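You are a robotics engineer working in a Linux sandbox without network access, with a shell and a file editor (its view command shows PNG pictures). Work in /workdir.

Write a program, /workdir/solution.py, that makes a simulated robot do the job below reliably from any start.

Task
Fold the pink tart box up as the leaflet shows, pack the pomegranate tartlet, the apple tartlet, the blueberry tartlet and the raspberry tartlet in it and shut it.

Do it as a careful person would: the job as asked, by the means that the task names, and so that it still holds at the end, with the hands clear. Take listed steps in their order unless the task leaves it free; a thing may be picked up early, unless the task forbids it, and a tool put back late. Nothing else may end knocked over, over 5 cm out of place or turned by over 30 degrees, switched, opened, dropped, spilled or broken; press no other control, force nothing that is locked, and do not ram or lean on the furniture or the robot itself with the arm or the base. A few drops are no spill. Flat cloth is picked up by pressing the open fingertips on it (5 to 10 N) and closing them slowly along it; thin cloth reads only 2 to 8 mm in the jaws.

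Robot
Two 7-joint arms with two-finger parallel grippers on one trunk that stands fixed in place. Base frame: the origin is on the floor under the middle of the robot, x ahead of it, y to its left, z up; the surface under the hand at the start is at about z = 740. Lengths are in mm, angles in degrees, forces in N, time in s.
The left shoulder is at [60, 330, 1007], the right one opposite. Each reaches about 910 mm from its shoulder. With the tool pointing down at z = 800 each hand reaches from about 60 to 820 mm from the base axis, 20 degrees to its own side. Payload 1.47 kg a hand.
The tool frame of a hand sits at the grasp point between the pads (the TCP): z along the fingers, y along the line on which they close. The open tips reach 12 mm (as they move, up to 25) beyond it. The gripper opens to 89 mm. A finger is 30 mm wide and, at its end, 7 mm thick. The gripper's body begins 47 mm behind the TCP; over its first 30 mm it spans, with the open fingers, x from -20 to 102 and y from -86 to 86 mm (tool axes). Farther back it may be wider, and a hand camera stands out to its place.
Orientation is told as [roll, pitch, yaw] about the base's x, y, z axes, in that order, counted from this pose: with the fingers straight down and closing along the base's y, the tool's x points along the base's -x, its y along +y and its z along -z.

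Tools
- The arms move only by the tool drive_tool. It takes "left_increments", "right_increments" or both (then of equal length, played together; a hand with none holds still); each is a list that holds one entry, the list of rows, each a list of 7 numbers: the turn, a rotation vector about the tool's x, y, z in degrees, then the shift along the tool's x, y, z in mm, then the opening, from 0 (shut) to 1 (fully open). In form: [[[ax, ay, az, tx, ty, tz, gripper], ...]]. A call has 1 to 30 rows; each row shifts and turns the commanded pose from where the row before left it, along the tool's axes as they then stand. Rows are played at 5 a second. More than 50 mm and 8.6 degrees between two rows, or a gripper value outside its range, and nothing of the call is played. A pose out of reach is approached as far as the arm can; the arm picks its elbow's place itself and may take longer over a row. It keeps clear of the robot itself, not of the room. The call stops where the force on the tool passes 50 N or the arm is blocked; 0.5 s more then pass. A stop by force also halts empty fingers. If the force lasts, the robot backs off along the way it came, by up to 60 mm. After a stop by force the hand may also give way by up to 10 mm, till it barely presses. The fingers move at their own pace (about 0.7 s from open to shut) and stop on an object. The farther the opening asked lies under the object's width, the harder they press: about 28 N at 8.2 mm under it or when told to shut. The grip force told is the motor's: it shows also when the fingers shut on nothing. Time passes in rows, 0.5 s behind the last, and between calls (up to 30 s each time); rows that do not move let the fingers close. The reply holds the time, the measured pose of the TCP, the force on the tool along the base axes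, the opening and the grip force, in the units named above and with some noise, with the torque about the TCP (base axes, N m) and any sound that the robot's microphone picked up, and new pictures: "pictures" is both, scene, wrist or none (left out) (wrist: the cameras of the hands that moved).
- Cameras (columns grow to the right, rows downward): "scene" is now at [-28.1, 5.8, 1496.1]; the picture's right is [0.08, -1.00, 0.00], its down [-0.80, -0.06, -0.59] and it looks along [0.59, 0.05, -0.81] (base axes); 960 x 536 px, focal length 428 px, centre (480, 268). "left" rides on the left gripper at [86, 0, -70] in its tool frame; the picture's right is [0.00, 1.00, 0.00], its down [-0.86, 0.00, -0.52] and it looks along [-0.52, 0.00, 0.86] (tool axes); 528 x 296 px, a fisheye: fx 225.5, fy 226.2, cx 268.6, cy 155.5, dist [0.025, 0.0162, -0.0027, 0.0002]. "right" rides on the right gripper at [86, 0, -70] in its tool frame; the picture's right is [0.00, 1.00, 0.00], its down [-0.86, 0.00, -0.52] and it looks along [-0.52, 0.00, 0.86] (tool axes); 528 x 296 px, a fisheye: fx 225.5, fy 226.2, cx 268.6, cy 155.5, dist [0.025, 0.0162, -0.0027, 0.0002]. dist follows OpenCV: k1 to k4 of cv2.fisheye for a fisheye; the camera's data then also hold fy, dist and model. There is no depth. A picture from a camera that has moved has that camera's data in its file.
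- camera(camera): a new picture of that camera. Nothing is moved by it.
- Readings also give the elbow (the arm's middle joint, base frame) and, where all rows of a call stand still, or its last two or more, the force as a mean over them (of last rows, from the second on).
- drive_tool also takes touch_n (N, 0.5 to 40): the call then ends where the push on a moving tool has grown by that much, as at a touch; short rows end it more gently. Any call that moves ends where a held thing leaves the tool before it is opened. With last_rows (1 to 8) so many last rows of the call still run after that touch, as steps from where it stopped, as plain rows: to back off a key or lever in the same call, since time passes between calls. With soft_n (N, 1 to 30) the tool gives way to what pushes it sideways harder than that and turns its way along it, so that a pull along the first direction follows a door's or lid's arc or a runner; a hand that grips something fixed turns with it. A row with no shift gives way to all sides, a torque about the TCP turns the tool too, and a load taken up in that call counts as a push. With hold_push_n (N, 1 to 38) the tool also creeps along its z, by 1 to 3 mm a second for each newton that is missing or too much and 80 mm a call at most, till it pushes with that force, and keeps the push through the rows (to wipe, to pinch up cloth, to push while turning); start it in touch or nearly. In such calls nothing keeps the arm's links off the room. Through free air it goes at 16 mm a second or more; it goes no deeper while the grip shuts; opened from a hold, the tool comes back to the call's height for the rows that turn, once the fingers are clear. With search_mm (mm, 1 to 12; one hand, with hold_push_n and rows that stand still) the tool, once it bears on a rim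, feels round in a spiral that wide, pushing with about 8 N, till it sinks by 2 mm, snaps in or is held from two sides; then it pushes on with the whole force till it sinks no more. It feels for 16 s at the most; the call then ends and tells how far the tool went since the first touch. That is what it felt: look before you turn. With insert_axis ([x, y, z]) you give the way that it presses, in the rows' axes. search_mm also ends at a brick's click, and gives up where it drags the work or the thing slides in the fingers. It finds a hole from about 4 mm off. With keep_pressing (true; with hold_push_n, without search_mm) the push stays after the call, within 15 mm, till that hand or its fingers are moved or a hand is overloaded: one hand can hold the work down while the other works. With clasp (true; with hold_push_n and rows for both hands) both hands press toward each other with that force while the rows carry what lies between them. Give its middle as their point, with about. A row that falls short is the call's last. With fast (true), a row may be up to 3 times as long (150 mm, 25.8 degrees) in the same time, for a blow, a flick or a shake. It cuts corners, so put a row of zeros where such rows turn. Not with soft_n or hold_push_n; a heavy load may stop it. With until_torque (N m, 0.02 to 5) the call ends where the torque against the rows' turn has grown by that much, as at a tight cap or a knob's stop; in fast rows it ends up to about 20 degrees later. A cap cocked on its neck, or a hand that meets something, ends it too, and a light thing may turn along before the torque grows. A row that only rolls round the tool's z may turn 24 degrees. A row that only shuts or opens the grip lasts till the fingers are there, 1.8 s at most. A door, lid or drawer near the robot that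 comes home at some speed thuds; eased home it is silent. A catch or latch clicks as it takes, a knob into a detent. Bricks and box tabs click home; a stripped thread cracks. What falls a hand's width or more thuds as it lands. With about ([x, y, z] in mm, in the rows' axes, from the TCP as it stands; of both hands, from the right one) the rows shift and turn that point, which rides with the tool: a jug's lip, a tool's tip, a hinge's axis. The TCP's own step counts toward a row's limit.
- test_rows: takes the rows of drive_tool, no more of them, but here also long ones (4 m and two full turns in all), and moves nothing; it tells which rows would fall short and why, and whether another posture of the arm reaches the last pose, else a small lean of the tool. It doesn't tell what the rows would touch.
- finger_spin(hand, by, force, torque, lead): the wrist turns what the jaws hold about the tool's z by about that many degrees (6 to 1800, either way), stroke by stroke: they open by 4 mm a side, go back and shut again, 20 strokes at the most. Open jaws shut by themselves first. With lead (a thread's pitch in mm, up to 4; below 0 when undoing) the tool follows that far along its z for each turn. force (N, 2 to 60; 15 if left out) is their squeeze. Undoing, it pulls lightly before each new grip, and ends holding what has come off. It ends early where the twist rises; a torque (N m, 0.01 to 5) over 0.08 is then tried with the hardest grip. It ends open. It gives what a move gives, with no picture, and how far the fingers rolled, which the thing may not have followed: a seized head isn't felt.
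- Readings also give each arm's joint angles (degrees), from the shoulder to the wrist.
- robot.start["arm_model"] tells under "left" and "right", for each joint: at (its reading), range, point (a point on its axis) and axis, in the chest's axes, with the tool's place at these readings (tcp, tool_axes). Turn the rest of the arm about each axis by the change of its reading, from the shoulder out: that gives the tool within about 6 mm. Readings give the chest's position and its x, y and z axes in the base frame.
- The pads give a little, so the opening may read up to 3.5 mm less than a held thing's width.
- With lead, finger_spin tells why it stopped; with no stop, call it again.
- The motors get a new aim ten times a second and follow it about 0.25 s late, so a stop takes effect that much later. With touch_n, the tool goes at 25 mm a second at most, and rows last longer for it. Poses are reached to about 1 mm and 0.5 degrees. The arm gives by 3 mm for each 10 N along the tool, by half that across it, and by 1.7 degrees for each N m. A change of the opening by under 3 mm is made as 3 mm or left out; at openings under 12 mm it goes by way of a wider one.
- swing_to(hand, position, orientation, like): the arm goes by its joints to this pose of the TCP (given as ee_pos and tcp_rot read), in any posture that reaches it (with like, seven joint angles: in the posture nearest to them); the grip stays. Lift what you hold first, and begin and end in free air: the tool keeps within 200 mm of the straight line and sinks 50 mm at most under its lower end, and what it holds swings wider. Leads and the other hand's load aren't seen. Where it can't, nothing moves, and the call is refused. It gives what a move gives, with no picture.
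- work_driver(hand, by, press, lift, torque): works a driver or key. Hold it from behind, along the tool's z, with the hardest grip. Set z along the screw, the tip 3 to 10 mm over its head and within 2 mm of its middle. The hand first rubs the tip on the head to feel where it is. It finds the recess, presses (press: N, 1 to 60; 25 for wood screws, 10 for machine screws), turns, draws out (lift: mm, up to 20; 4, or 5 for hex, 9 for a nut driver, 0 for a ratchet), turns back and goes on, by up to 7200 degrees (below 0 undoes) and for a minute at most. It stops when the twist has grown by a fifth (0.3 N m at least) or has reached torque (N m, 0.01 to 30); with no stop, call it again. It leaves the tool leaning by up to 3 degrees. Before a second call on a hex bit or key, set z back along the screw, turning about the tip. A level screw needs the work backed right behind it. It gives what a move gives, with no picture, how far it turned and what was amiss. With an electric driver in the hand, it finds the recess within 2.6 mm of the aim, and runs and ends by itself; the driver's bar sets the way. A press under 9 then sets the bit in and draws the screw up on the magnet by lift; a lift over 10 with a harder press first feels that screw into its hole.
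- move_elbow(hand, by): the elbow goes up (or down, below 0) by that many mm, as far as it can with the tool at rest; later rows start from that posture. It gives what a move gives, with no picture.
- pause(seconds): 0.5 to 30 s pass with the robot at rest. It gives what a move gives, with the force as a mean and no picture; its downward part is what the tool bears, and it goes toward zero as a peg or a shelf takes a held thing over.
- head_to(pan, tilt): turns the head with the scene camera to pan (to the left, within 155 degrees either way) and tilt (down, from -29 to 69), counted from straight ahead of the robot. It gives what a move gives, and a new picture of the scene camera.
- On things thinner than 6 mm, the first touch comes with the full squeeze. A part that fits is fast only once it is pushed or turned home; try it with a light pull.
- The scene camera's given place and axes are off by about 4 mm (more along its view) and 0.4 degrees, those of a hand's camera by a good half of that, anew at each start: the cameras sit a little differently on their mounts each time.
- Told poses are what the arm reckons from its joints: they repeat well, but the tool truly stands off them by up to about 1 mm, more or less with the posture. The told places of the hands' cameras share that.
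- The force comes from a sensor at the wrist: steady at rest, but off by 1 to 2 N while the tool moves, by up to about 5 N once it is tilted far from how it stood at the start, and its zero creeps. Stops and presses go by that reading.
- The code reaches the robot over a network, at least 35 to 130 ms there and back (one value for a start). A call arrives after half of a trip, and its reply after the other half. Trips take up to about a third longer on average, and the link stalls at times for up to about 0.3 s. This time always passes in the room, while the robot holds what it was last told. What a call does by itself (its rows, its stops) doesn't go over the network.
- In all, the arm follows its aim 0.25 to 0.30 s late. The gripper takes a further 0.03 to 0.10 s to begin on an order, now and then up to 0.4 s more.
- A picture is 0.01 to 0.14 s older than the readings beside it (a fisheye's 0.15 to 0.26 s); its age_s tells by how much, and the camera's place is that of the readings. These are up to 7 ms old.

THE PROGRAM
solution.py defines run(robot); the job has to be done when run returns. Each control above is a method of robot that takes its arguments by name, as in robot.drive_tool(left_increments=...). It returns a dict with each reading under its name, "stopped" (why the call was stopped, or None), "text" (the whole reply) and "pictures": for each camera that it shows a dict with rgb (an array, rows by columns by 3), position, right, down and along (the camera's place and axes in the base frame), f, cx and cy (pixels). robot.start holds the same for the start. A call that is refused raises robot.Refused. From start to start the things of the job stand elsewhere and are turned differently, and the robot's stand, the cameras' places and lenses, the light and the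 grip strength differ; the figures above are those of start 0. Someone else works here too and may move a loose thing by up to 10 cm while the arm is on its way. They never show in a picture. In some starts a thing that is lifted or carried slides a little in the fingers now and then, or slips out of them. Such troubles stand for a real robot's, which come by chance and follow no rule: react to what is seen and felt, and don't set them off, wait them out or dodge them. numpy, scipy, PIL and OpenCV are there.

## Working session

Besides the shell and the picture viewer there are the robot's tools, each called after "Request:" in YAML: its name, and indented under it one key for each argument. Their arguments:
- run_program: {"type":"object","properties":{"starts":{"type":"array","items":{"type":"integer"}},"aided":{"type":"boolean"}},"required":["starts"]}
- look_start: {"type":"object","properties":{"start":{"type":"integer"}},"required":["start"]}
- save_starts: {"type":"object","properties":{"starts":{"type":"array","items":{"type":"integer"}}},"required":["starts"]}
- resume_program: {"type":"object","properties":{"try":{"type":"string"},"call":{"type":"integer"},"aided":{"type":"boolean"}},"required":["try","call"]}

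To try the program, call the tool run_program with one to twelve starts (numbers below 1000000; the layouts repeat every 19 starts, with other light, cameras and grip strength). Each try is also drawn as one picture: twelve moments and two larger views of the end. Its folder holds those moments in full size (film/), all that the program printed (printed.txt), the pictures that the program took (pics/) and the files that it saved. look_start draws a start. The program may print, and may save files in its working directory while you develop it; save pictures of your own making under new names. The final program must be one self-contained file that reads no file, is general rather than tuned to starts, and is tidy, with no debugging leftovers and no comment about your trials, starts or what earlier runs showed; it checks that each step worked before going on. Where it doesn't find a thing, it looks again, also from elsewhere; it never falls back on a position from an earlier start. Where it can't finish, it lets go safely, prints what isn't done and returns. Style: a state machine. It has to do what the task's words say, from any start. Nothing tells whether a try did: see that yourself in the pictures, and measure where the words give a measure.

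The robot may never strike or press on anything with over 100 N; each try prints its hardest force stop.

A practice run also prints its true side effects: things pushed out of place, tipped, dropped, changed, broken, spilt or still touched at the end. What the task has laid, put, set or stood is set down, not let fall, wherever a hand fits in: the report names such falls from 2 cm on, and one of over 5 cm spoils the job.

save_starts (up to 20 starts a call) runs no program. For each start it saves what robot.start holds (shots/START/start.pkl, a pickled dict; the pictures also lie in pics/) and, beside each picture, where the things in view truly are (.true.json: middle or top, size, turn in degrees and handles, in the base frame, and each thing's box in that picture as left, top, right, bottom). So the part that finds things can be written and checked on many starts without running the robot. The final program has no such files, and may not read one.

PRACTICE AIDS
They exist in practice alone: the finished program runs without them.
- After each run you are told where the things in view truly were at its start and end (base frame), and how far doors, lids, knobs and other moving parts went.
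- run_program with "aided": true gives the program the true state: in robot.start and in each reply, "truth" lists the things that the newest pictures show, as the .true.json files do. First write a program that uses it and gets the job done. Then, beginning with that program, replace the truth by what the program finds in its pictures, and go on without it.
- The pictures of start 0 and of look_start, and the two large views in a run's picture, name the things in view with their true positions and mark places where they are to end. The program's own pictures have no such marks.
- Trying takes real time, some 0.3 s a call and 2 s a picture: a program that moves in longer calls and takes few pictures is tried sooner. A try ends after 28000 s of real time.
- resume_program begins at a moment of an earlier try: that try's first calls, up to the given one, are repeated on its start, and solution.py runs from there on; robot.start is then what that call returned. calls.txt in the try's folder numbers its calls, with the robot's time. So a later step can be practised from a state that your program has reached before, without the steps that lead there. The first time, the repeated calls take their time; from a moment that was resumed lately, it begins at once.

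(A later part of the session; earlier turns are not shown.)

```bash
cd /workdir; cat src/b_vision.py; cat dev/hook.py dev/aid.py dev/s.sh
```

```text
# ---------------------------------------------------------------- the box as the leaflet draws it

TARTLETS = ('pomegranate', 'apple', 'blueberry', 'raspberry')
Panel = namedtuple('Panel', 'parent hinge outward outline')  # all as they lie in the flat blank


def named(side, part):
    return ('near ' if side == NEAR else 'far ') + part


def box_panels():
    def across(parent, *half):
        outline = [*half, *[(-x, y) for x, y in reversed(half)]]
        return Panel(parent, vec(0, half[0][1], 1.5), np.sign(half[0][1]) * Y, outline)

    panels = {
        'front': across(None, (87, -91.6), (87, -142.5)),
        'top': across('front', (86, -142.5), (86, -149.2)),
        'inner': across('top', (83.5, -149.2), (80.5, -197.3), (65, -197.3), (60, -200.3), (34, -200.3), (29, -197.3)),
        'back': across(None, (87, 91.6), (87, 142.7)),
        'lid': across('back', (82, 142.7), (82, 315.7)),
        'flap': across('lid', (78, 315.7), (65, 358)),
    }
    ear = ((89, 88.3), (136, 88.3), (136, 127), (125, 146.6), (89, 146.6))
    wing = ((82, 148), (96, 153), (109, 166), (125.3, 194), (125.3, 292.5), (82, 308.5))
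    for s in (NEAR, FAR):
        side = named(s, 'side')
        panels[side] = Panel(None, vec(s * 86.6, 0, 1.5), s * X,
                             [(s * 86.6, -88.3), (s * 137.6, -88.3), (s * 137.6, 88.3), (s * 86.6, 88.3)])
        panels[named(s, 'wing')] = Panel('lid', vec(s * 82, 0, 1.5), s * X, [(s * x, y) for x, y in wing])
        for end, part in ((-1, 'front ear'), (1, 'back ear')):
            panels[named(s, part)] = Panel(side, vec(0, end * 88.3, 1.5), end * Y, [(s * x, end * y) for x, y in ear])
    return panels


def rim_points(outline):
    """An outline with points added along its long edges, which a fisheye bends."""
    corners = np.array([(x, y, 1.5) for x, y in outline])
    return np.vstack([np.linspace(a, b, int(np.linalg.norm(b - a) / 32) + 1, endpoint=False)
                      for a, b in zip(corners, np.roll(corners, -1, axis=0))])


PANELS = box_panels()
RIMS = {name: rim_points(panel.outline) for name, panel in PANELS.items()}
BASE_RIM = rim_points(((-86.6, -91.6), (86.6, -91.6), (86.6, 91.6), (-86.6, 91.6)))


def box_plates(folds):
    """The name, mid-plane corners and normal of every panel, in the box frame, lowest panel first."""
    placed = {None: (np.eye(3), np.zeros(3))}
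    plates = [('base', BASE_RIM, Z)]
    for name, (parent, hinge, outward, _) in PANELS.items():
        axes, shift = placed[parent]
        fold = turn(vec(outward[1], -outward[0], 0), folds[name])
        axes, shift = placed[name] = axes @ fold, shift + axes @ (hinge - fold @ hinge)
        plates.append((name, RIMS[name] @ axes.T + shift, axes[:, 2]))
    return sorted(plates, key=lambda plate: plate[1][:, 2].mean())


# ---------------------------------------------------------------- pictures

def project(picture, points):
    """The column and the row at which points appear."""
    offsets = points - picture['position']
    x, y, z = (offsets @ vec(*picture[axis]) for axis in ('right', 'down', 'along'))
    radius = np.hypot(x, y) + 1e-9
    angle = np.minimum(np.arctan2(radius, z), 1.5)
    spread = angle * np.polyval([*picture['dist'][::-1], 1], angle ** 2) if 'dist' in picture else np.tan(angle)
    return np.stack([picture['cx'] + picture['f'] * spread * x / radius,
                     picture['cy'] + picture.get('fy', picture['f']) * spread * y / radius], axis=-1)


def hand_balls(hand):
    """A gripper and its wrist as a string of balls: centre and radius."""
    fingers = [((0, s * hand.opening / 2, z), r) for s in (-1, 1) for z, r in ((12, 20), (-8, 23), (-28, 28))]
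    body = [((0, 0, z), 54) for z in range(-70, -330, -30)] + [(CAMERA, 35)]
    return [(hand.position + hand.axes @ offset, radius) for offset, radius in fingers + body]


def unhidden(picture, things=()):
    """The pixels that the lens lights and that neither a gripper nor a tartlet at one of things covers."""
    rows, columns = np.indices(picture['rgb'].shape[:2])
    lit = 1.13 * picture['f'] if 'dist' in picture else np.inf
    seen = np.uint8(np.hypot(columns - picture['cx'], rows - picture['cy']) < lit)
    ring = np.array([(*cos_sin(angle), 0) for angle in range(0, 360, 30)])
    balls = [ball for hand in picture['hands'] for ball in hand_balls(hand)]
    for centre, radius in balls + [(place + 18 * Z, 31) for place in things]:
        ray = centre - picture['position']
        if ray @ picture['along'] > radius:
            rim = centre + radius * ring @ np.linalg.svd(ray[None])[2][[1, 2, 0]]
            cv2.fillConvexPoly(seen, np.int32(np.round(project(picture, rim))), 0)
    return seen


def pinkness(picture):
    """The share of each pixel that a face of the card covers, whatever the light."""
    rgb = np.float32(picture['rgb']) + 2
    plain = rgb[(rgb.sum(axis=2) > 100) & (rgb.max(axis=2) < 1.25 * rgb.min(axis=2))]
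    cast = np.median(plain / plain[:, 1:2], axis=0) if len(plain) else np.ones(3, np.float32)
    red, green, blue = cv2.split(rgb / cast)
    tint, light = red + 0.8 * blue - 1.8 * green, red + green + blue
    hue = cv2.blur(tint / (light + 25), (3, 3))
    card = (hue > 0.07) & (red > 1.2 * green) & (red < 2.6 * green)
    level = np.median(hue[card]) if card.any() else 1.0
    core = cv2.erode(np.float32(card & (hue > 0.65 * level)), np.ones((3, 3)))
    weight = cv2.GaussianBlur(core, (0, 0), 1.5) + 1e-3
    nearby = (cv2.GaussianBlur(core * tint, (0, 0), 1.5) + 1e-3 * 255) / weight
    return np.clip(np.where(core > 0, 1.3 * tint / light / level, 1.1 * tint / nearby - 0.05), 0, 1)


def draw_box(picture, box, folds):
    """The pinkness that is expected of the box. The cut edges of standing panels are not pink."""
    rows, columns = picture['rgb'].shape[:2]
    canvas, eye = np.zeros((2 * rows, 2 * columns), np.uint8), box.local(picture['position'])
    plates = box_plates(folds)
    halves = [normal * 1.5 * np.sign((eye - rim[0]) @ normal) for _, rim, normal in plates]
    points = np.vstack([rim + s * half for (_, rim, _), half in zip(plates, halves) for s in (1, -1)])
    pixels, first = np.int32(32 * project(picture, box.point(points)) + 8), 0
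    for name, rim, normal in plates:
        face, rear = pixels[first:first + 2 * len(rim)].reshape(2, -1, 2)
        first += 2 * len(rim)
        if abs(normal[2]) < 0.95:
            shade = 255 * (name in ('front', 'top', 'back', 'lid'))
            for strip in np.stack([face, rear, np.roll(rear, 1, axis=0), np.roll(face, 1, axis=0)], axis=1):
                cv2.fillConvexPoly(canvas, strip, shade, cv2.LINE_8, 4)
        cv2.fillPoly(canvas, [face], 255, cv2.LINE_8, 4)
    return np.float32(cv2.resize(canvas, (columns, rows), interpolation=cv2.INTER_AREA)) / 255


class TopView:
    """A picture resampled onto a level plane: rows run along the frame's X, columns along its Y."""

    def __init__(self, picture, frame, low, high, pitch, height=0.0):
        self.frame, self.low, self.pitch, self.height = frame, vec(*low), pitch, height
        x, y = np.meshgrid(np.arange(low[0], high[0], pitch), np.arange(low[1], high[1], pitch), indexing='ij')
        self.pixels = np.float32(project(picture, frame.point(np.dstack([x, y, np.full_like(x, height)]))))
        self.seen = self.resample(unhidden(picture)) > 0.99
        self.rgb = self.resample(picture['rgb']) + 4

    def resample(self, image):
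        return cv2.remap(np.float32(image), self.pixels, None, cv2.INTER_LINEAR)

    def place(self, row, column):
        return self.frame.point((*(self.low + self.pitch * vec(row, column)), self.height))


# ---------------------------------------------------------------- finding things

Fit = namedtuple('Fit', 'box folds mismatch')


def search_box(picture, guess, folds, reach, turns):
    """The likeliest place of the box within reach of the guess, to a few millimetres."""
    view = TopView(picture, guess, (-240 - reach, -280 - reach), (240 + reach, 440 + reach), 4)
    pink = np.float32(view.seen * (view.resample(pinkness(picture)) - 0.4))
    margin, best = int(reach / 4), (-np.inf,)
    for yaw in guess.yaw + np.arange(-turns, turns + 1, 2.5):
        shape = view.resample(draw_box(picture, Frame(*guess.origin[:2], yaw), folds))[margin:-margin, margin:-margin]
        _, score, _, (column, row) = cv2.minMaxLoc(cv2.matchTemplate(pink, shape, cv2.TM_CCORR))
        best = max(best, (score / (shape.sum() + 1), row, column, yaw))
    _, row, column, yaw = best
    return Frame(*guess.point((4 * (row - margin), 4 * (column - margin), 0))[:2], yaw)


class Match:
    """Compares drawings of the box with a picture, in the part of it round a first drawing."""

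    def __init__(self, picture, box, folds):
        self.seen = unhidden(picture, picture.get('tartlets', ()))
        self.pink = pinkness(picture) * self.seen
        self.near = cv2.dilate(draw_box(picture, box, folds), np.ones((61, 61))) * self.seen > 0

    def residual(self, drawing, blur):
        return cv2.GaussianBlur(drawing * self.seen - self.pink, (0, 0), blur)[self.near] / 2.5

    def mismatch(self, drawing):
        """The area that does not match, as a share of the drawing; 1 if too little of it is in sight."""
        area = drawing[self.near].sum()
        return np.square(drawing - self.pink)[self.near].sum() / area if area > 4000 else 1.0


def descend(residual, values, blur, probes):
    """Gauss-Newton steps, with the slopes taken over the probes' lengths."""
    probes, current = probes * blur, residual(values, blur)
    for _ in range(5):
        slopes = np.array([residual(values + half, blur) - residual(values - half, blur) for half in np.diag(probes) / 2])
        step = -probes * np.linalg.solve(slopes @ slopes.T, slopes @ current)
        trials = [(residual(values + size * step, blur), size) for size in (0, 0.5, 1, 2, 4)]
        current, size = min(trials, key=lambda trial: trial[0] @ trial[0])
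        values = values + size * step
        if np.abs(size * step / probes).max() < 0.1:
            break
    return values


def fit_box(picture, guess, folds, expected=None):
    """Moves the box till its drawing matches the picture. The folds in expected are sought between
    their last and their expected angle and somewhat beyond; the others only give a little."""
    expected, names = expected or {}, list(folds)
    match = Match(picture, guess, {**folds, **expected})
    start = vec(*guess.origin[:2], guess.yaw, *{**folds, **expected}.values())
    doubt = vec(15, 15, 5, *[15 + abs(expected[name] - folds[name]) / 4 if name in expected else 2 for name in names])

    def drawing(values):
        return draw_box(picture, Frame(*values[:3]), dict(zip(names, values[3:])))

    def residual(values, blur):
        return np.r_[match.residual(drawing(values), blur), (values - start) / doubt]

    values, probes = start, vec(1.5, 1.5, 0.6, *[3] * len(names))
    for blur in (3.0, 1.5, 0.8):
        for name in expected:
            low, high = sorted((folds[name], expected[name]))
            chosen = np.arange(len(values)) == 3 + names.index(name)
            angles = np.arange(max(low - 45, -60 if 'ear' in name else -15), high + 35, 3)
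            trials = [values] + [np.where(chosen, angle, values) for angle in angles]
            values = min(trials, key=lambda trial: np.square(residual(trial, 1.5)).sum())
        values = descend(residual, values, blur, probes)
    fitted = {name: values[3 + names.index(name)] for name in expected}
    return Fit(Frame(*values[:3]), {**folds, **fitted}, match.mismatch(drawing(values)))


def find_box(picture, last, folds, expected):
    """Fits the box where it was last. While it matches poorly, tries where a search suggests, and both
    again from the folds as they were."""
    fits = []
    for before, after in ((folds, expected), ({**folds, **expected}, {name: folds[name] for name in expected})):
        for search in (False, True):
            guess = search_box(picture, last, {**before, **after}, 140, 35) if search else last
            fits.append(fit_box(picture, guess, before, after))
            if fits[-1].mismatch < 0.035:
                return fits[-1]
    return min(fits, key=lambda fit: fit.mismatch)


def remounted(picture, error):
    """The picture with its camera shifted by error[:3] and turned by error[3:], in its own axes."""
    axes = np.array([picture[axis] for axis in ('right', 'down', 'along')], float).T
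    right, down, along = (axes @ Rotation.from_rotvec(error[3:], degrees=True).as_matrix()).T
    return dict(picture, position=picture['position'] + axes @ error[:3], right=right, down=down, along=along)


def mount_error(pictures, box):
    """How a hand's camera sits off its told place, from pictures of the flat blank with the hand turned."""
    flat = dict.fromkeys(PANELS, 0.0)
    matches = [Match(picture, box, flat) for picture in pictures]

    def drawings(values):
        return [draw_box(remounted(picture, values[:6]), Frame(*values[6:]), flat) for picture in pictures]

    def residual(values, blur):
        parts = [match.residual(drawing, blur) for match, drawing in zip(matches, drawings(values))]
        return np.concatenate(parts + [values[:3] / 2.5, values[3:6] / 0.25])

    values = np.r_[np.zeros(6), box.origin[:2], box.yaw]
    for blur in (4.0, 2.0, 1.0):
        values = descend(residual, values, blur, vec(1.5, 1.5, 3, 0.3, 0.3, 0.5, 1.5, 1.5, 0.5))
    if np.linalg.norm(values[:3]) > 12 or max(map(Match.mismatch, matches, drawings(values))) > 0.05:
        raise Mishap('the blank did not lie still between two pictures')
    return values[:6]


def find_table(picture, corner, reach):
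    """The table's near right corner, as that of a bright quadrant, within reach of a guess."""
    view = TopView(picture, Frame(*corner), (-reach, -reach), (reach + 260, reach + 400), 2)
    level = np.log(cv2.blur(view.rgb.sum(axis=2), (3, 3)))
    unsure = cv2.dilate(np.uint8((view.resample(pinkness(picture)) > 0.5) | ~view.seen), np.ones((7, 7), np.uint8)) > 0
    rise = [np.where(unsure, 0.05, np.clip(np.roll(level, -1, axis) - np.roll(level, 1, axis), -0.8, 0.8))
            for axis in (0, 1)]
    score = cv2.blur(rise[0], (200, 1), anchor=(0, 0)) + cv2.blur(rise[1], (1, 125), anchor=(0, 0))
    column, row = cv2.minMaxLoc(score[2:reach, 2:reach])[3]
    return view.place(row + 2, column + 2)[:2]


def find_board(picture, box):
    """The middle of the long wooden board behind the blank."""
    view = TopView(picture, Frame(*box.origin[:2]), (0, -520), (520, 520), 4, height=8)
    red, green, blue = cv2.split(np.log(view.rgb))
    wood = np.clip((red + green) / 2 - blue, 0, 0.5) * view.seen
    _, score, _, (column, row) = cv2.minMaxLoc(cv2.blur(wood, (91, 17)) - cv2.blur(wood, (109, 35)))
    return view.place(row, column) if score > 0.06 else None


def find_tartlets(picture, centre, reach, taken=()):
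    """The middle of the foot of each tartlet within reach of centre: a disc of fruit in a yellow ring.
    Whatever stands at one of the taken places is left out."""
    size, level = 24, 28
    view = TopView(picture, Frame(*centre[:2]), (-reach - 40,) * 2, (reach + 40,) * 2, 1.5, height=level)
    red, green, blue = cv2.split(np.log(view.rgb))
    fruit, yellow = np.clip(red + blue - 2 * green, -0.3, 0.6), np.clip((red + green) / 2 - blue, 0, 0.6)
    across, along = np.mgrid[-size:size + 1, -size:size + 1] * view.pitch
    radius, bearing = np.hypot(across, along), np.arctan2(across, along)
    disc, band, ring, ground = (abs(radius - r) < width for r, width in ((0, 17.5), (12.5, 4.5), (23.3, 2.8), (33, 3)))

    def mean(image, part):
        return cv2.filter2D(image, -1, np.float32(part / part.sum()))

    arcs = [mean(yellow, ring & (np.cos(bearing - middle) > 0.7)) for middle in np.arange(8) * np.pi / 4]
    score = (mean(fruit, disc) - mean(fruit, ring)) * (np.sort(arcs, axis=0)[1] > 0.3)
    score = (score * (mean(np.float32(view.seen), ring) > 0.99))[size:-size, size:-size].copy()
    found = {}
    while score.max() > 0.17:
        column, row = cv2.minMaxLoc(score)[3]
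        patch = np.s_[row:row + 2 * size + 1, column:column + 2 * size + 1]
        warmth = (red - blue)[patch][disc].mean() - (red - blue)[patch][ring].mean()
        fourfold = abs((green[patch] * np.exp(4j * bearing))[band].mean())
        if warmth < -0.45:
            name = 'blueberry'
        elif fourfold > 0.1:
            name = 'raspberry'
        else:
            name = 'pomegranate' if fruit[patch][disc].mean() > 0.3 else 'apple'
        floor = 8 if yellow[patch][ground].mean() > 0.3 else 0  # on the wooden board or not
        ray = view.place(row + size, column + size) - picture['position']
        top = picture['position'] + ray * (1 + (floor + 21 - level) / ray[2])
        if all(np.linalg.norm((top - place)[:2]) > 25 for place in taken):
            found.setdefault(name, vec(top[0], top[1], TABLE + floor))
        cv2.circle(score, (column, row), 28, 0, -1)
    return found


# ======================= development hooks (not part of the final program)
import builtins, pickle, time
np.set_printoptions(precision=1, suppress=True, linewidth=220)
def print(*a, **k):
    with open('log.txt', 'a') as f: builtins.print(*a, file=f, **k)
TRUTH = {}
CALLS = [0]
def _note(rep):
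    t = rep.get('truth')
    if t:
        for x in (t['things'] if isinstance(t, dict) else t): TRUTH[x['name']] = dict(x, at=CALLS[0])
_STD = ('clock', 'left_', 'right_', 'chest', 'head', 'left joints', 'right joints', 'stops so')
_call = Arms.call
def _logged(self, control, **arguments):
    if not CALLS[0]: _note(self.robot.start)
    CALLS[0] += 1
    rep = _call(self, control, **arguments); _note(rep)
    hands = [h for h in (LEFT, RIGHT) if h + '_increments' in arguments or arguments.get('hand') == h]
    extra = [l[:170] for l in rep.get('text', '').split('\n') if control != 'camera' and l.strip() and not l.startswith(_STD)]
    B = getattr(getattr(self, 'job', None), 'box', None) or Frame(0, 0)
    s = ''
    rep_, rep = rep, self.reading
    for h in hands:
        m = self.measured(h)
        s += f" {h[0].upper()} {B.local(m.position + m.axes[:, 2] * tip_length(m.opening))} F{vec(*rep[h + '_ft_force']) @ B.axes} o{rep[h + '_opening']}/{rep[h + '_finger_force']}"
        if extra or control == 'swing_to': s += f" j{np.round(rep[h + '_joint angles']).astype(int).tolist()}"
    if control != 'camera': print(f"  #{CALLS[0]} t{rep['clock']:.0f} {control[:5]}{s}", *extra)
    return rep_
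Arms.call = _logged
SHORT = {'left lid wing': 'near wing', 'right lid wing': 'far wing', 'lid': 'lid', 'lid flap': 'flap', 'back wall': 'back', 'front wall': 'front', 'wall top': 'top', 'inner wall': 'inner',
         'left side': 'near side', 'right side': 'far side', 'left back ear': 'near back ear', 'right back ear': 'far back ear', 'left front ear': 'near front ear', 'right front ear': 'far front ear'}
def true_folds(): return {v: TRUTH['pink tart box ' + k]['now'] for k, v in SHORT.items() if 'pink tart box ' + k in TRUTH}
def abbr(n): return ''.join(w[0] for w in n.split()).upper() if ' ' in n else n
def dump(name, obj):
    with open(name, 'wb') as f: pickle.dump(obj, f)

# ---- aided stand-ins: the truth overrides estimates that are far off; every look is dumped
LOOKS = []
OVERRIDE = False
def _state_logger(name):
    f = getattr(Job, name)
    def g(self):
        self.arms.job = self
        print(f'== {name} t{self.arms.reading["clock"]:.0f} #{CALLS[0]}')
        if hasattr(self.arms.robot, 'tag'): self.arms.robot.tag = name
        if name == STOP_AT: raise SystemExit
        return f(self)
    g.__name__ = name; setattr(Job, name, g)
STOP_AT = None
for _n in ('survey calibrate find_row place_blank start_sides set_sides fold_front_ears fold_back_ears square_sides bend_front roll_front lock_front '
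           'raise_back lay_lid fold_flap fold_wings open_lid pack shut_lid check_lid finish recover').split(): _state_logger(_n)
def _save(**k):
    LOOKS.append(k)
    with open('looks.pkl', 'ab') as f: pickle.dump(k, f)
def _fresh(name): return name in TRUTH and TRUTH[name]['at'] == CALLS[0]
_measure = Job.measure
_find_box = find_box
LAST = [None]
def find_box(*a):
    LAST[0] = _find_box(*a); return LAST[0]
def _aided_measure(self, picture, expected):
    before = (self.box.origin[0], self.box.origin[1], self.box.yaw), dict(self.folds)
    tf = {v: TRUTH['pink tart box ' + k]['now'] for k, v in SHORT.items() if _fresh('pink tart box ' + k)}
    b = TRUTH.get('pink tart box') if _fresh('pink tart box') else None
    ok = cv2.imencode('.png', picture['rgb'])[1]
    _save(kind='box', call=CALLS[0], picture=dict(picture, rgb=ok, hands=[tuple(h) for h in picture['hands']]), before=before, expected=expected, things=list(self.tartlets.values()), folds=tf, box=b)
    try: _measure(self, picture, expected)
    except Mishap as e:
        print('   MEASURE FAILED', e, LAST[0] and LAST[0].mismatch)
        if not (OVERRIDE and b): raise
    s = f'   box {self.box.origin[:2]} {self.box.yaw:.1f} m{LAST[0].mismatch * 100 if LAST[0] else 0:.0f}'
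    if b:
        e = self.box.origin[:2] - b['centre'][:2]; ey = self.box.yaw - b['yaw']; s += f' err {e} {ey:.1f} tilt {b["tilt"]}'
        if OVERRIDE and (np.abs(e).max() > 4 or abs(ey) > 1.5) and len(self.mount) == 2: self.box = Frame(*b['centre'][:2], b['yaw']); s += ' OVERRIDE'
    for k in self.folds:
        t = tf.get(k)
        if k in expected or (t is not None and abs(t - self.folds[k]) > 6): s += f' {abbr(k)}={self.folds[k]:.0f}' + (f'/{t:.0f}' if t is not None else '')
        if OVERRIDE and k in expected and t is not None and abs(t - self.folds[k]) > 4: self.folds[k] = t; s += '!'
    print(s)
Job.measure = _aided_measure
_find_tartlets = find_tartlets
def find_tartlets(picture, centre, reach, taken=()):
    found = _find_tartlets(picture, centre, reach, taken); T = {n: TRUTH[n + ' tartlet'] for n in TARTLETS if _fresh(n + ' tartlet')}
    _save(kind='tartlets', call=CALLS[0], picture=dict(picture, rgb=cv2.imencode('.png', picture['rgb'])[1], hands=[tuple(h) for h in picture['hands']]), centre=centre, reach=reach, truth=T)
    print('   tartlets', *[f"{n[0]}{p - (0, 0, TABLE)}" + (f"e{(p - T[n]['centre'])[:2]}" if n in T else '') for n, p in found.items()], 'missing', [n[0] for n in T if n not in found])
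    if OVERRIDE:
        for n, t in T.items():
            if n not in found or np.abs((found[n] - t['centre'])[:2]).max() > 8: found[n] = vec(*t['centre'][:2], t['foot_top_z'][0])
    return found
_mount_error = mount_error
def mount_error(pictures, box):
    _save(kind='mount', pictures=[dict(p, rgb=cv2.imencode('.png', p['rgb'])[1], hands=[tuple(h) for h in p['hands']]) for p in pictures], before=(*box.origin[:2], box.yaw), box=TRUTH.get('pink tart box'))
    e = _mount_error(pictures, box); print('   mount', np.round(e, 2).tolist()); return e
_find_table = find_table
def find_table(picture, corner, reach):
    c = _find_table(picture, corner, reach); print('   corner', c); return c
_run = run
def run(robot):
    try: _run(robot)
    except SystemExit: pass
    print('END', {abbr(k): v for k, v in true_folds().items()})
#!/bin/bash
# summary of a run's log: states, looks, stops
cd /workdir; for d in runs/$1*; do echo $d; grep -v '^  #' $d/log.txt | sed 's/  */ /g' | awk '/^==/{printf "\n%s ",$0; next}{printf "|%s",$0}' | sed 's/== //; s/ tilt 0//g; s/\[ /[/g; s/ \]/]/g; s/box \[[^]]*\] [-0-9.]* //g' | cut -c1-${2:-230} | sed -n "${3:-1,\$}p"; echo; done
```

```bash
cd /workdir; dev/s.sh 030_start118 170
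```

```text
runs/030_start118

survey t0 #0 | corner [285.3 -251.3]
calibrate t8 #3 | m1 err [3.8 3.3] 0.3| mount [2.42, 3.72, -5.59, -0.13, -0.04, 0.05]| corner [305.3 -249.3]
calibrate t19 #9 | m1 err [1.4 3.9] 0.2| mount [3.71, 0.69, -1.72, 0.01, 0.07, 0.14]| corner [305.3 -249.3]
calibrate t33 #17 
find_row t33 #17 | tartlets p[692.7 3.1 8.]e[0.7 0.1] r[689.7 278.2 8.]e[1.7 -0.8] b[689.7 187. 8.]e[0.7 -0.] a[692.7 94.3 8.]e[1.7 -0.7] missing []
place_blank t38 #20 | m1 err [0.9 -0.7] 0.1
place_blank t54 #29 | m1 err [0. -1.9] -0.5
place_blank t66 #38 | m1 err [0.4 -1.3] 0.2
start_sides t68 #40 | m1 err [0.4 -1.1] 0.2| m1 err [0.4 -2.3] 0.0| m1 err [0.7 -1.9] 0.0 NS=39/43 FS=45/46
start_sides t111 #60 
set_sides t111 #60 | m1 err [0.9 -1.7] 0.2 FS=91/91 FFE=-28/-28 FBE=0/-28
set_sides t134 #65 | m2 err [1.1 -2.2] -0.6 NS=94/94 NFE=-40/-38 NBE=0/-39
set_sides t155 #70 
fold_front_ears t155 #70 | m1 err [1.7 -1.1] -0.7 NS=88/90 NFE=87/86
fold_front_ears t166 #74 | m1 err [1.8 -0.7] -0.6 FS=88/87 FFE=89/86
fold_front_ears t178 #78 
fold_back_ears t178 #78 | m1 err [0.8 -0.] -0.4| m0 err [0.8 -0.8] -0.3| m0 err [0.2 -1.1] -0.3 NS=89/89 NBE=87/86
fold_back_ears t205 #92 | m0 err [0.3 -0.9] -0.3 FS=87/86 FBE=89/87
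fold_back_ears t217 #96 
square_sides t217 #96 | m1 err [0.3 -1.] -0.5| m1 err [1.2 -1.1] -0.7| m1 err [1. -1.6] -0.4 NS=92/92 FS=92/92
bend_front t247 #110 | m1 err [0.8 -0.5] -0.4 front=51/49 top=50/53 inner=17/14
bend_front t260 #114 
roll_front t260 #114 
lock_front t285 #126 | m1 err [0.7 -0.2] -0.1 front=52/52 top=70/55 inner=69/66
lock_front t299 #135 
roll_front t299 #135 | m1 err [-0.3 -1.5] -0.2 top=70/55| m1 err [0.9 -1.] -0.4 top=70/55
lock_front t335 #155 | m1 err [1.6 1.2] -0.2 front=51/52 top=68/53 inner=67/68
lock_front t350 #164 
roll_front t350 #164 | m1 err [0.7 -0.9] -0.3 top=68/53| m1 err [0.7 0.4] -0.6 top=68/53
lock_front t386 #184 | m1 err [0.9 -0.5] -0.1 front=51/52 top=72/54 inner=69/67
lock_front t401 #193 
roll_front t401 #193 | m1 err [-0.4 -1.4] -0.2 top=72/54| m1 err [0.9 0.8] -0.4 top=72/54
lock_front t438 #214 | m1 err [1.4 0.2] -0.3 front=52/52 top=68/52 inner=71/70
lock_front t452 #223 
roll_front t452 #223 | m1 err [0.6 -1.3] -0.3 top=68/52| m1 err [0.5 -0.] -0.5 top=68/52
finish t493 #246 |Not done: stopped at "lock front"; packed: nothing.|END {'NW': 0.1, 'FW': 0.0, 'lid': 0.0, 'flap': 0.0, 'back': -0.0, 'front': 52.3, 'top': 52.5, 'inner
```

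```bash
cd /workdir; sed -n '/== bend_front t247/,/== roll_front t350/p' runs/030_start118/log.txt | cut -c1-220; echo; for s in 114 115 119 121 124 127 129; do echo "--- $s"; sed -n '/== roll_front/,/== raise_back/p' runs/030_start$s/log.txt | cut -c1-200 | tail -n +4; done | head -150
```

```text
== bend_front t247 #110
  #111 t254 drive R [  1.1 -52.4  30.9] F[-1.6  1.3  4.8] o0.0/22.8
  #112 t258 drive R [  -0.1 -100.5  125.3] F[ 0.2 -0.3  0.7] o0.0/23.0
  #113 t260 drive R [ -38.1 -170.   146.8] F[-0.3  0.1 -0.4] o0.0/22.9
   box [ 444.8 -136.5] 0.6 m1 err [ 0.8 -0.5] -0.4 tilt 0 front=51/49 top=50/53 inner=17/14
== bend_front t260 #114
== roll_front t260 #114
  #115 t265 drive R [ -0.2 -58.7  69.6] F[ 0.4 -2.9 -0.2] o88.8/0.0
  #116 t269 drive R [  1.3 -76.4  26.8] F[-2.2 -4.1  9.1] o31.3/3.7
  #117 t271 drive R [  0.6 -81.1  20.3] F[0.2 1.9 3.4] o33.6/0.7
  #118 t272 drive R [  0.5 -83.4  20.4] F[-0.2  3.8  2.4] o28.8/9.9
  #119 t274 drive R [  0.5 -85.2  20.9] F[-0.6  3.2  2. ] o24.4/15.7
  #120 t275 drive R [  0.3 -89.5  21.7] F[0.  2.  2.8] o16.0/9.0
  #121 t276 drive R [  0.5 -88.7  21.5] F[-0.5  3.   3. ] o11.5/26.8
  #122 t278 drive R [  0.3 -88.1  21.5] F[ 2.   2.5 -0.5] o9.2/17.3
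  #123 t280 drive L [-5.3 60.4 60.7] F[0.  0.1 0.1] o0.0/20.1
  #124 t281 drive L [-5.2 60.2 75. ] F[ 0.2  0.3 -0.2] o0.0/20.1
  #125 t283 drive L [ 20.6 260.5 170. ] F[0.5 0.6 0. ] o0.0/19.9
  #126 t285 drive R [  0.7 -89.1  21.4] F[-0.5 -1.8  4.6] o9.2/17.0
== lock_front t285 #126
  #127 t287 drive R [  1.4 -88.7  22.5] F[0.1 0.2 0.6] o40.3/0.2
  #128 t288 drive R [  0.7 -89.2  94.4] F[-0.3  0.2  0.2] o40.3/0.0
  #129 t290 drive R [  19.2 -260.6  170.8] F[ 0.4 -0.2  0.1] o0.0/19.9
  #130 t292 drive R [ -0.5 -88.6  75.2] F[-0.2 -0.3  0.4] o0.0/20.4
  #131 t293 drive R [ -0.4 -88.2  58.2] F[-0.2 -0.4 -0.3] o0.0/19.6
  #132 t295 drive R [ -1.1 -88.1  53.4] F[-4.  -0.9 25.5] o0.0/21.8
  #133 t296 drive R [ -5.2 -89.7  91.2] F[ 0.1 -0.2 -0.2] o0.0/19.6
  #134 t299 drive R [ -38.8 -120.4  147.7] F[-0.3  0.  -0.3] o0.0/19.7
   box [441.7 -95.2] -0.1 m1 err [ 0.7 -0.2] -0.1 tilt 0 front=52/52 top=70/55 inner=69/66
== lock_front t299 #135
== roll_front t299 #135
  #136 t302 drive R [  19.7 -259.3  169.4] F[ 0.  -0.4  0.1] o0.0/19.9
  #137 t304 drive L [-38.8  59.2 166.4] F[0.2 0.4 0. ] o0.0/20.0
   box [440.7 -96.5] -0.2 m1 err [-0.3 -1.5] -0.2 tilt 0 top=70/55
  #139 t306 drive L [-0.5 54.7 74.3] F[0.5 0.4 0.2] o0.0/21.1
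  #140 t307 drive L [-0.1 55.9  6. ] F[0.1 0.4 0.3] o0.0/20.0
  #141 t309 drive L [ 0.2 55.5  3. ] F[-4.9  3.3 30.1] o0.0/20.5
  #142 t312 drive R [ -38.6 -169.8  146.8] F[-0.4 -0.1  0.1] o0.0/19.7
   box [441.9 -96. ] -0.4 m1 err [ 0.9 -1. ] -0.4 tilt 0 top=70/55
  #144 t317 drive R [  0.1 -58.   69.6] F[-1.4 -4.4  0. ] o88.8/0.2
  #145 t321 drive R [  1.6 -76.7  26.2] F[-0.6 -5.9  5.4] o31.3/3.9
  #146 t322 drive R [  0.1 -82.5  20.3] F[-1.  -2.5  3.4] o31.3/1.9
  #147 t323 drive R [  0.2 -85.4  20.8] F[-1.  -2.6  3.7] o25.6/3.3
  #148 t325 drive R [  0.1 -88.   21. ] F[ 0.1 -0.3  3.2] o19.9/6.1
  #149 t326 drive R [  0.  -90.5  21.3] F[ 0.7 -2.   2. ] o14.5/5.5
  #150 t327 drive R [ -0.1 -89.   21.8] F[1.3 1.4 0.4] o11.1/18.9
  #151 t329 drive R [ -0.1 -88.1  21.3] F[ 2.6  1.4 -0.3] o9.2/15.7
  #152 t330 drive L [-5.4 57.9 60.4] F[ 0.3  0.  -0.1] o0.0/20.1
  #153 t331 drive L [-5.6 57.5 75. ] F[0.3 0.1 0. ] o0.0/20.0
  #154 t334 drive L [ 19.9 259.3 170.3] F[0.1 0.3 0.1] o0.0/19.9
  #155 t335 drive R [  1.  -88.6  21.6] F[-0.2 -1.7  4.2] o9.2/15.9
== lock_front t335 #155
  #156 t338 drive R [  1.  -88.6  22.9] F[0.2 0.2 1. ] o40.3/0.4
  #157 t339 drive R [ -0.5 -89.1  95.1] F[-0.2  0.2  0.1] o40.3/0.0
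  #158 t341 drive R [  20.  -259.4  169.5] F[-0.5 -0.2  0. ] o0.0/20.3
  #159 t344 drive R [  0.9 -88.4  76. ] F[ 0.  -0.1  0. ] o0.0/20.5
  #160 t345 drive R [  0.5 -87.9  58.6] F[ 0.  -0.3  0. ] o0.0/20.2
  #161 t348 drive R [ -0.2 -87.8  53.4] F[-5.1 -2.4 31.1] o0.0/21.6
  #162 t349 drive R [ -4.6 -90.4  87.5] F[-0.1 -0.2  0.1] o0.0/19.9
  #163 t350 drive R [ -39.  -120.1  146.2] F[-0.1 -0.2  0.4] o0.0/19.7
   box [441.6 -94.8] -0.2 m1 err [1.6 1.2] -0.2 tilt 0 front=51/52 top=68/53 inner=67/68
== lock_front t350 #164
== roll_front t350 #164

--- 114
  #118 t267 drive R [  0.1 -80.9  20.3] F[0.2 1.9 2.5] o34.0/0.7
  #119 t268 drive R [  0.2 -82.3  20.9] F[-0.2  2.9  2.3] o28.9/12.3
  #120 t270 drive R [  0.  -86.   21.7] F[-0.6  2.9  2.6] o21.8/11.4
  #121 t271 drive R [  0.3 -89.   22.3] F[-0.7  2.2  3.3] o15.3/9.7
  #122 t273 drive R [  0.3 -88.   22. ] F[-1.7  2.4  2.8] o11.2/20.7
  #123 t274 drive R [  0.1 -87.2  22. ] F[-0.2  4.2  0.2] o9.5/16.2
  #124 t276 drive L [-2.9 60.7 56.6] F[-0.1 -0.   0.1] o0.0/20.1
  #125 t277 drive L [-3.1 61.  74.8] F[-0.5 -0.1  0.1] o0.0/19.7
  #126 t279 drive L [ 20.3 259.8 169.8] F[-0.5  0.1  0.8] o0.0/20.5
  #127 t280 drive R [  1.5 -88.7  21.7] F[-0.4 -1.8  3.9] o9.2/16.0
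== lock_front t280 #127
  #128 t282 drive R [  1.4 -88.4  22.7] F[-0.1 -0.2  0. ] o39.4/0.0
  #129 t283 drive R [  0.8 -88.8  95.2] F[ 0.  -0.2 -0.3] o39.4/0.1
  #130 t285 drive R [  19.9 -259.9  170.1] F[-0.1  0.2 -0.3] o0.0/22.5
  #131 t287 drive R [ -0.5 -88.3  75.2] F[ 0.  -0.1 -0.1] o0.0/22.5
  #132 t288 drive R [ -0.4 -88.3  57.8] F[-0.3 -0.1 -0.2] o0.0/22.9
  #133 t290 drive R [ -0.5 -87.9  53.4] F[-4.5 -0.1 27. ] o0.0/22.0 j[-1, -1, 8, 146, 0, 34, 6] heard: click, click
  #134 t291 drive R [ -5.5 -89.2  89.2] F[-0.3 -0.1 -0.3] o0.0/23.4
  #135 t293 drive R [ -38.7 -119.7  147.1] F[-0.1 -0.2 -0.1] o0.0/23.0
   box [ 442.1 -197.2] 0.1 m1 err [-0.9 -0.2] 0.1 tilt 0 front=89/89 top=81/90 inner=90/89
== raise_back t293 #136
--- 115
  #117 t269 drive R [  0.8 -81.1  20.2] F[-0.3  2.7  2.9] o32.6/1.3
  #118 t270 drive R [  0.7 -83.2  20.6] F[0.2 4.1 1.9] o29.1/12.6
  #119 t271 drive R [  0.8 -85.9  21.4] F[0.7 3.5 2.2] o21.8/14.2
  #120 t272 drive R [  0.7 -89.8  22.3] F[1.  2.6 1.9] o14.4/8.7
  #121 t274 drive R [  0.6 -88.4  21.6] F[ 2.1  3.5 -0.2] o11.5/20.9
  #122 t274 drive R [  0.5 -87.5  21.4] F[ 2.2  3.7 -1. ] o9.6/14.3
  #123 t276 drive L [-5.1 62.2 58.5] F[ 0.4 -0.3  0.1] o0.0/20.5
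  #124 t277 drive L [-4.7 61.8 74.2] F[ 0.5 -0.6  0.2] o0.0/19.9
  #125 t279 drive L [ 19.6 260.5 171. ] F[ 0.5  0.1 -0.1] o0.0/20.1
  #126 t280 drive R [  1.6 -89.   21.4] F[ 0.  -1.6  3.8] o9.3/15.1
== lock_front t280 #126
  #127 t282 drive R [  1.4 -88.6  22.3] F[ 0.2  0.  -0.1] o39.7/0.1
  #128 t283 drive R [  0.3 -88.9  95.3] F[ 0.1  0.2 -0.2] o39.7/0.0
  #129 t286 drive R [  20.1 -259.9  169.8] F[ 0.3  0.2 -0.2] o0.0/22.7
  #130 t289 drive R [  0.4 -88.6  75.5] F[ 0.3 -0.1  0.1] o0.0/22.6
  #131 t290 drive R [  0.3 -88.7  58.5] F[0.3 0.  0. ] o0.0/22.6
  #132 t292 drive R [ -0.2 -88.3  54.2] F[-3.2  0.5 24.9] o0.0/22.2 j[-4, 0, 18, 144, 0, 35, 15] heard: click, click
  #133 t293 drive R [ -4.6 -90.   90.5] F[0.1 0.2 0.1] o0.0/23.0
  #134 t295 drive R [ -38.7 -119.8  147. ] F[-0.1  0.3 -0.2] o0.0/22.4
   box [ 441.9 -144.9] 0.3 m1 err [0.9 1.1] 0.3 tilt 0 front=87/89 top=72/90 inner=93/89
== raise_back t295 #135
--- 119
  #120 t277 drive R [  1.  -81.7  21.3] F[ 0.4 -1.1  7.2] o33.2/2.9
  #121 t279 drive R [  1.1 -83.7  21.5] F[ 0.6 -0.5  4.2] o28.1/8.4
  #122 t280 drive R [  1.  -85.5  22. ] F[-0.2  2.3  5. ] o24.5/16.9
  #123 t281 drive R [  1.1 -87.9  22.3] F[-1.8  1.4  6.4] o18.9/15.0
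  #124 t282 drive R [  1.1 -89.2  22.8] F[-0.2 -2.4  5.2] o11.2/22.3
  #125 t284 drive R [  1.2 -88.3  22.5] F[ 3.5 -1.8  0.8] o9.2/19.3
  #126 t285 drive L [-3.8 58.  64.4] F[ 0.  -0.1  0.3] o0.0/22.6
  #127 t286 drive L [-3.1 58.  74.8] F[0.1 0.  0.3] o0.0/22.7
  #128 t288 drive L [ 19.9 260.5 169.4] F[ 0.1 -0.1  0.3] o0.0/22.8
  #129 t290 drive R [  2.  -89.6  22.4] F[ 0.5 -3.1  9.2] o9.2/19.2
== lock_front t290 #129
  #130 t292 drive R [  1.6 -89.8  23.4] F[0.6 0.3 0.2] o40.5/0.0
  #131 t293 drive R [  0.5 -88.8  94.9] F[0.5 0.4 0. ] o40.5/0.1
  #132 t294 drive R [  19.9 -260.2  169.5] F[0.4 0.5 0. ] o0.0/19.7
  #133 t297 drive R [ -0.2 -87.5  75. ] F[0.5 0.5 0. ] o0.0/20.4
  #134 t298 drive R [  0.1 -87.9  57.7] F[0.4 0.2 0.1] o0.0/20.4
  #135 t300 drive R [ -0.6 -86.8  52.6] F[-3.1  1.  25.1] o0.0/22.0 j[-12, -7, 46, 150, 9, 34, 27] heard: click, click
  #136 t301 drive R [ -4.3 -90.7  91.5] F[0.4 0.3 0. ] o0.0/20.1
  #137 t302 drive R [  19.  -119.5  147.1] F[0.2 0.3 0.2] o0.0/20.3
   box [362.7 -44.5] -0.1 m1 err [-1.3  0.5] -0.1 tilt 0 front=84/90 top=75/93 inner=85/86
== raise_back t302 #138
--- 121
  #120 t279 drive R [  2.6 -77.4  27.7] F[-0.2 -7.9  7.5] o32.4/5.7
  #121 t281 drive R [  0.6 -81.7  20.1] F[-0.2 -0.3  3.6] o35.6/3.6
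  #122 t282 drive R [  0.7 -84.7  20.4] F[-0.8  0.8  3.1] o29.2/8.6
  #123 t284 drive R [  0.8 -87.2  21.2] F[ 0.9 -0.1  2.9] o23.6/13.5
  #124 t286 drive R [  0.8 -89.7  21.6] F[-0.3 -0.1  3.2] o18.0/12.0
  #125 t287 drive R [  0.8 -90.4  21.8] F[-0.1 -2.6  2.4] o11.2/14.4
  #126 t288 drive R [  1.1 -89.6  21.8] F[ 1.3 -5.2 -2.7] o9.2/19.0
  #127 t290 drive L [-3.9 61.3 55.9] F[ 0.  -0.2 -0.3] o0.0/17.9
  #128 t292 drive L [-4.2 60.9 74.5] F[ 0.2 -0.1 -0.2] o0.0/19.1
  #129 t293 drive L [ 20.3 259.8 171.1] F[-0.2 -0.2  0.3] o0.0/18.8
  #130 t295 drive R [  1.6 -88.6  21.7] F[-0.5 -2.6  6.7] o9.2/18.2
== lock_front t295 #130
  #131 t297 drive R [  1.2 -88.2  22.8] F[-0.3  0.2 -0.1] o40.3/0.1
  #132 t298 drive R [ -0.2 -88.7  95.2] F[-0.1  0.  -0.3] o40.3/0.1
  #133 t301 drive R [  20.7 -259.   170. ] F[ 0.2  0.1 -0.3] o0.0/17.0
  #134 t303 drive R [  0.3 -86.8  75.1] F[-0.2  0.2 -0.4] o0.0/16.5
  #135 t304 drive R [  0.6 -86.9  58.4] F[-0.1 -0.1 -0.2] o0.0/16.6
  #136 t306 drive R [ -0.5 -86.5  53.4] F[-5.2  0.2 26.1] o0.0/17.7 j[-14, -14, 15, 159, 6, 34, -5] heard: click, click
  #137 t308 drive R [ -4.8 -86.5  91.6] F[ 0.1  0.1 -0.4] o0.0/15.9
  #138 t309 drive R [   4.9 -120.5  146.7] F[ 0.   0.2 -0.4] o0.0/16.3
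   box [ 377.4 -242.4] 0.4 m1 err [0.4 1.6] 0.4 tilt 0 front=86/90 top=75/94 inner=85/86
== raise_back t309 #139
--- 124
  #117 t260 drive R [  1.6 -75.7  27.3] F[-0.2 -2.4  7.1] o31.6/3.1
  #118 t262 drive R [  0.4 -80.8  20.3] F[0.8 1.5 2.9] o33.2/2.6
  #119 t263 drive R [  0.1 -83.1  20.6] F[1.6 3.1 1.5] o28.8/9.0
  #120 t265 drive R [ -0.  -85.2  21.2] F[1.7 3.9 1.1] o23.6/14.4
  #121 t266 drive R [  0.4 -89.3  22. ] F[1.2 2.9 2. ] o15.2/8.5
  #122 t268 drive R [ -0.  -88.5  21.5] F[1.8 3.7 0.8] o11.2/22.1
  #123 t270 drive R [ -0.2 -87.7  21.3] F[3.3 3.5 0. ] o9.6/20.1
  #124 t271 drive L [-3.8 62.  58.6] F[ 0.4 -0.  -0.3] o0.0/19.0
  #125 t272 drive L [-3.6 62.1 75.1] F[ 0.1 -0.1 -0.4] o0.0/18.9
  #126 t274 drive L [ 19.8 259.6 169.5] F[-0.  -0.1 -0.3] o0.0/19.3
  #127 t275 drive R [  1.3 -88.7  21.4] F[ 0.4 -1.3  3.6] o9.2/20.2
== lock_front t275 #127
  #128 t277 drive R [  1.1 -88.1  22.4] F[ 0.2  0.3 -0.2] o40.4/0.1
  #129 t278 drive R [  0.3 -88.6  94.8] F[ 0.1  0.3 -0.3] o40.4/0.0
  #130 t280 drive R [  19.9 -259.8  170.2] F[0.3 0.1 0.2] o0.0/20.5
  #131 t282 drive R [  0.4 -88.   75.1] F[ 0.4  0.4 -0.1] o0.0/20.0
  #132 t284 drive R [ -0.7 -87.5  59.7] F[ 0.3  0.4 -0.2] o0.0/20.3
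  #133 t286 drive R [ -1.  -86.9  53.8] F[-4.5  0.  27.2] o0.0/22.3 j[19, 10, 0, 132, 0, 37, 19] heard: click, click
  #134 t288 drive R [ -5.5 -89.6  88.2] F[ 0.   0.1 -0.1] o0.0/20.3
  #135 t289 drive R [ -39.  -120.7  146.6] F[ 0.3  0.3 -0.1] o0.0/20.7
   box [490.6 -94. ] -0.2 m1 err [0.6 1. ] -0.2 tilt 0 front=88/89 top=69/89 inner=96/90
== raise_back t289 #136
--- 127
  #120 t278 drive R [  1.6 -76.6  26.7] F[ 0.2 -5.1  6.3] o32.0/6.4
  #121 t280 drive R [  0.5 -81.4  20.9] F[-0.7 -1.5  3.6] o33.9/2.8
  #122 t281 drive R [  0.5 -84.   21.4] F[-0.4 -1.1  3.1] o28.2/10.7
  #123 t283 drive R [  0.7 -86.4  22.2] F[-1.4 -0.9  5.1] o22.4/15.4
  #124 t284 drive R [  0.6 -89.8  22.7] F[-0.8 -2.1  4.3] o15.4/12.6
  #125 t286 drive R [  0.6 -89.2  22.5] F[-1.5 -2.1  4.3] o11.2/24.4
  #126 t287 drive R [  0.7 -88.4  22.8] F[ 1.  -2.8  2. ] o9.3/20.8
  #127 t288 drive L [-2.6 59.9 58.9] F[0.3 0.1 0. ] o0.0/19.4
  #128 t289 drive L [-2.3 60.2 74.5] F[0.4 0.2 0. ] o0.0/19.4
  #129 t291 drive L [ 18.8 258.8 170.1] F[0.3 0.2 0.1] o0.0/19.9
  #130 t292 drive R [  1.3 -89.6  22.5] F[-0.9 -3.3  7. ] o9.3/20.5
== lock_front t292 #130
  #131 t294 drive R [  1.  -89.7  23.5] F[-0.2 -0.5  0.1] o40.3/0.2
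  #132 t296 drive R [ -0.  -88.4  95.4] F[ 0.  -0.7  0.3] o40.3/0.1
  #133 t298 drive R [  19.5 -259.   169.7] F[-0.3 -0.4  0.4] o0.0/20.7
  #134 t301 drive R [ -0.1 -88.4  74.8] F[-0.4 -0.5  0.1] o0.0/19.6
  #135 t302 drive R [ -0.2 -88.3  58.1] F[-0.2 -0.3  0.4] o0.0/20.2
  #136 t304 drive R [  0.2 -88.1  54.8] F[-3.1  0.3 24.9] o0.0/22.4
  #137 t305 drive R [ -4.  -90.   91.6] F[-0.3 -0.4  0.1] o0.0/20.2
  #138 t307 drive R [ -38.9 -120.4  146.9] F[-0.6 -0.4  0.2] o0.0/19.9
   box [ 440.7 -145.7] 0.3 m1 err [-1.3  0.3] 0.3 tilt 0 front=90/90 top=101/70 inner=69/109
== lock_front t307 #139
  #140 t309 drive R [ -0.4 -87.9  74.8] F[-0.3 -0.4  0.4] o0.0/19.3
  #141 t310 drive R [ -0.6 -88.2  58.1] F[-0.1 -0.7  0.5] o0.0/20.3
  #142 t312 drive R [ -0.9 -87.8  55.1] F[-5.1 -2.7 30.1] o0.0/20.0
  #143 t314 drive R [ -5.6 -89.1  90. ] F[-0.1 -0.5 -0.1] o0.0/20.3
  #144 t315 drive R [ -39.  -120.1  147.1] F[-0.5 -0.2  0.4] o0.0/20.4
   box [ 440.5 -145.8] 0.3 m1 err [-1.5  0.2] 0.3 tilt 0 front=87/90 top=66/70 inner=87/108
== lock_front t315 #145
  #146 t318 drive R [  0.1 -88.6  74.6] F[-0.3 -0.4  0.3] o0.0/20.3
  #147 t319 drive R [ -0.3 -88.3  57.6] F[-0.2 -0.6  0. ] o0.0/19.9
  #148 t321 drive R [  0.2 -88.2  55. ] F[-6.6 -1.5 35.5] o0.0/21.7
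  #149 t322 drive R [ -6.2 -90.   86.8] F[-0.4 -0.4  0.1] o0.0/19.7
  #150 t324 drive R [ -37.9 -119.8  146.3] F[-0.4 -0.1  0.1] o0.0/20.3
   box [ 440.1 -146. ] 0.2 m1 err [-0.9  0. ] 0.2 tilt 0 front=88/90 top=69/70 inner=87/108
== raise_back t324 #151
--- 129
```

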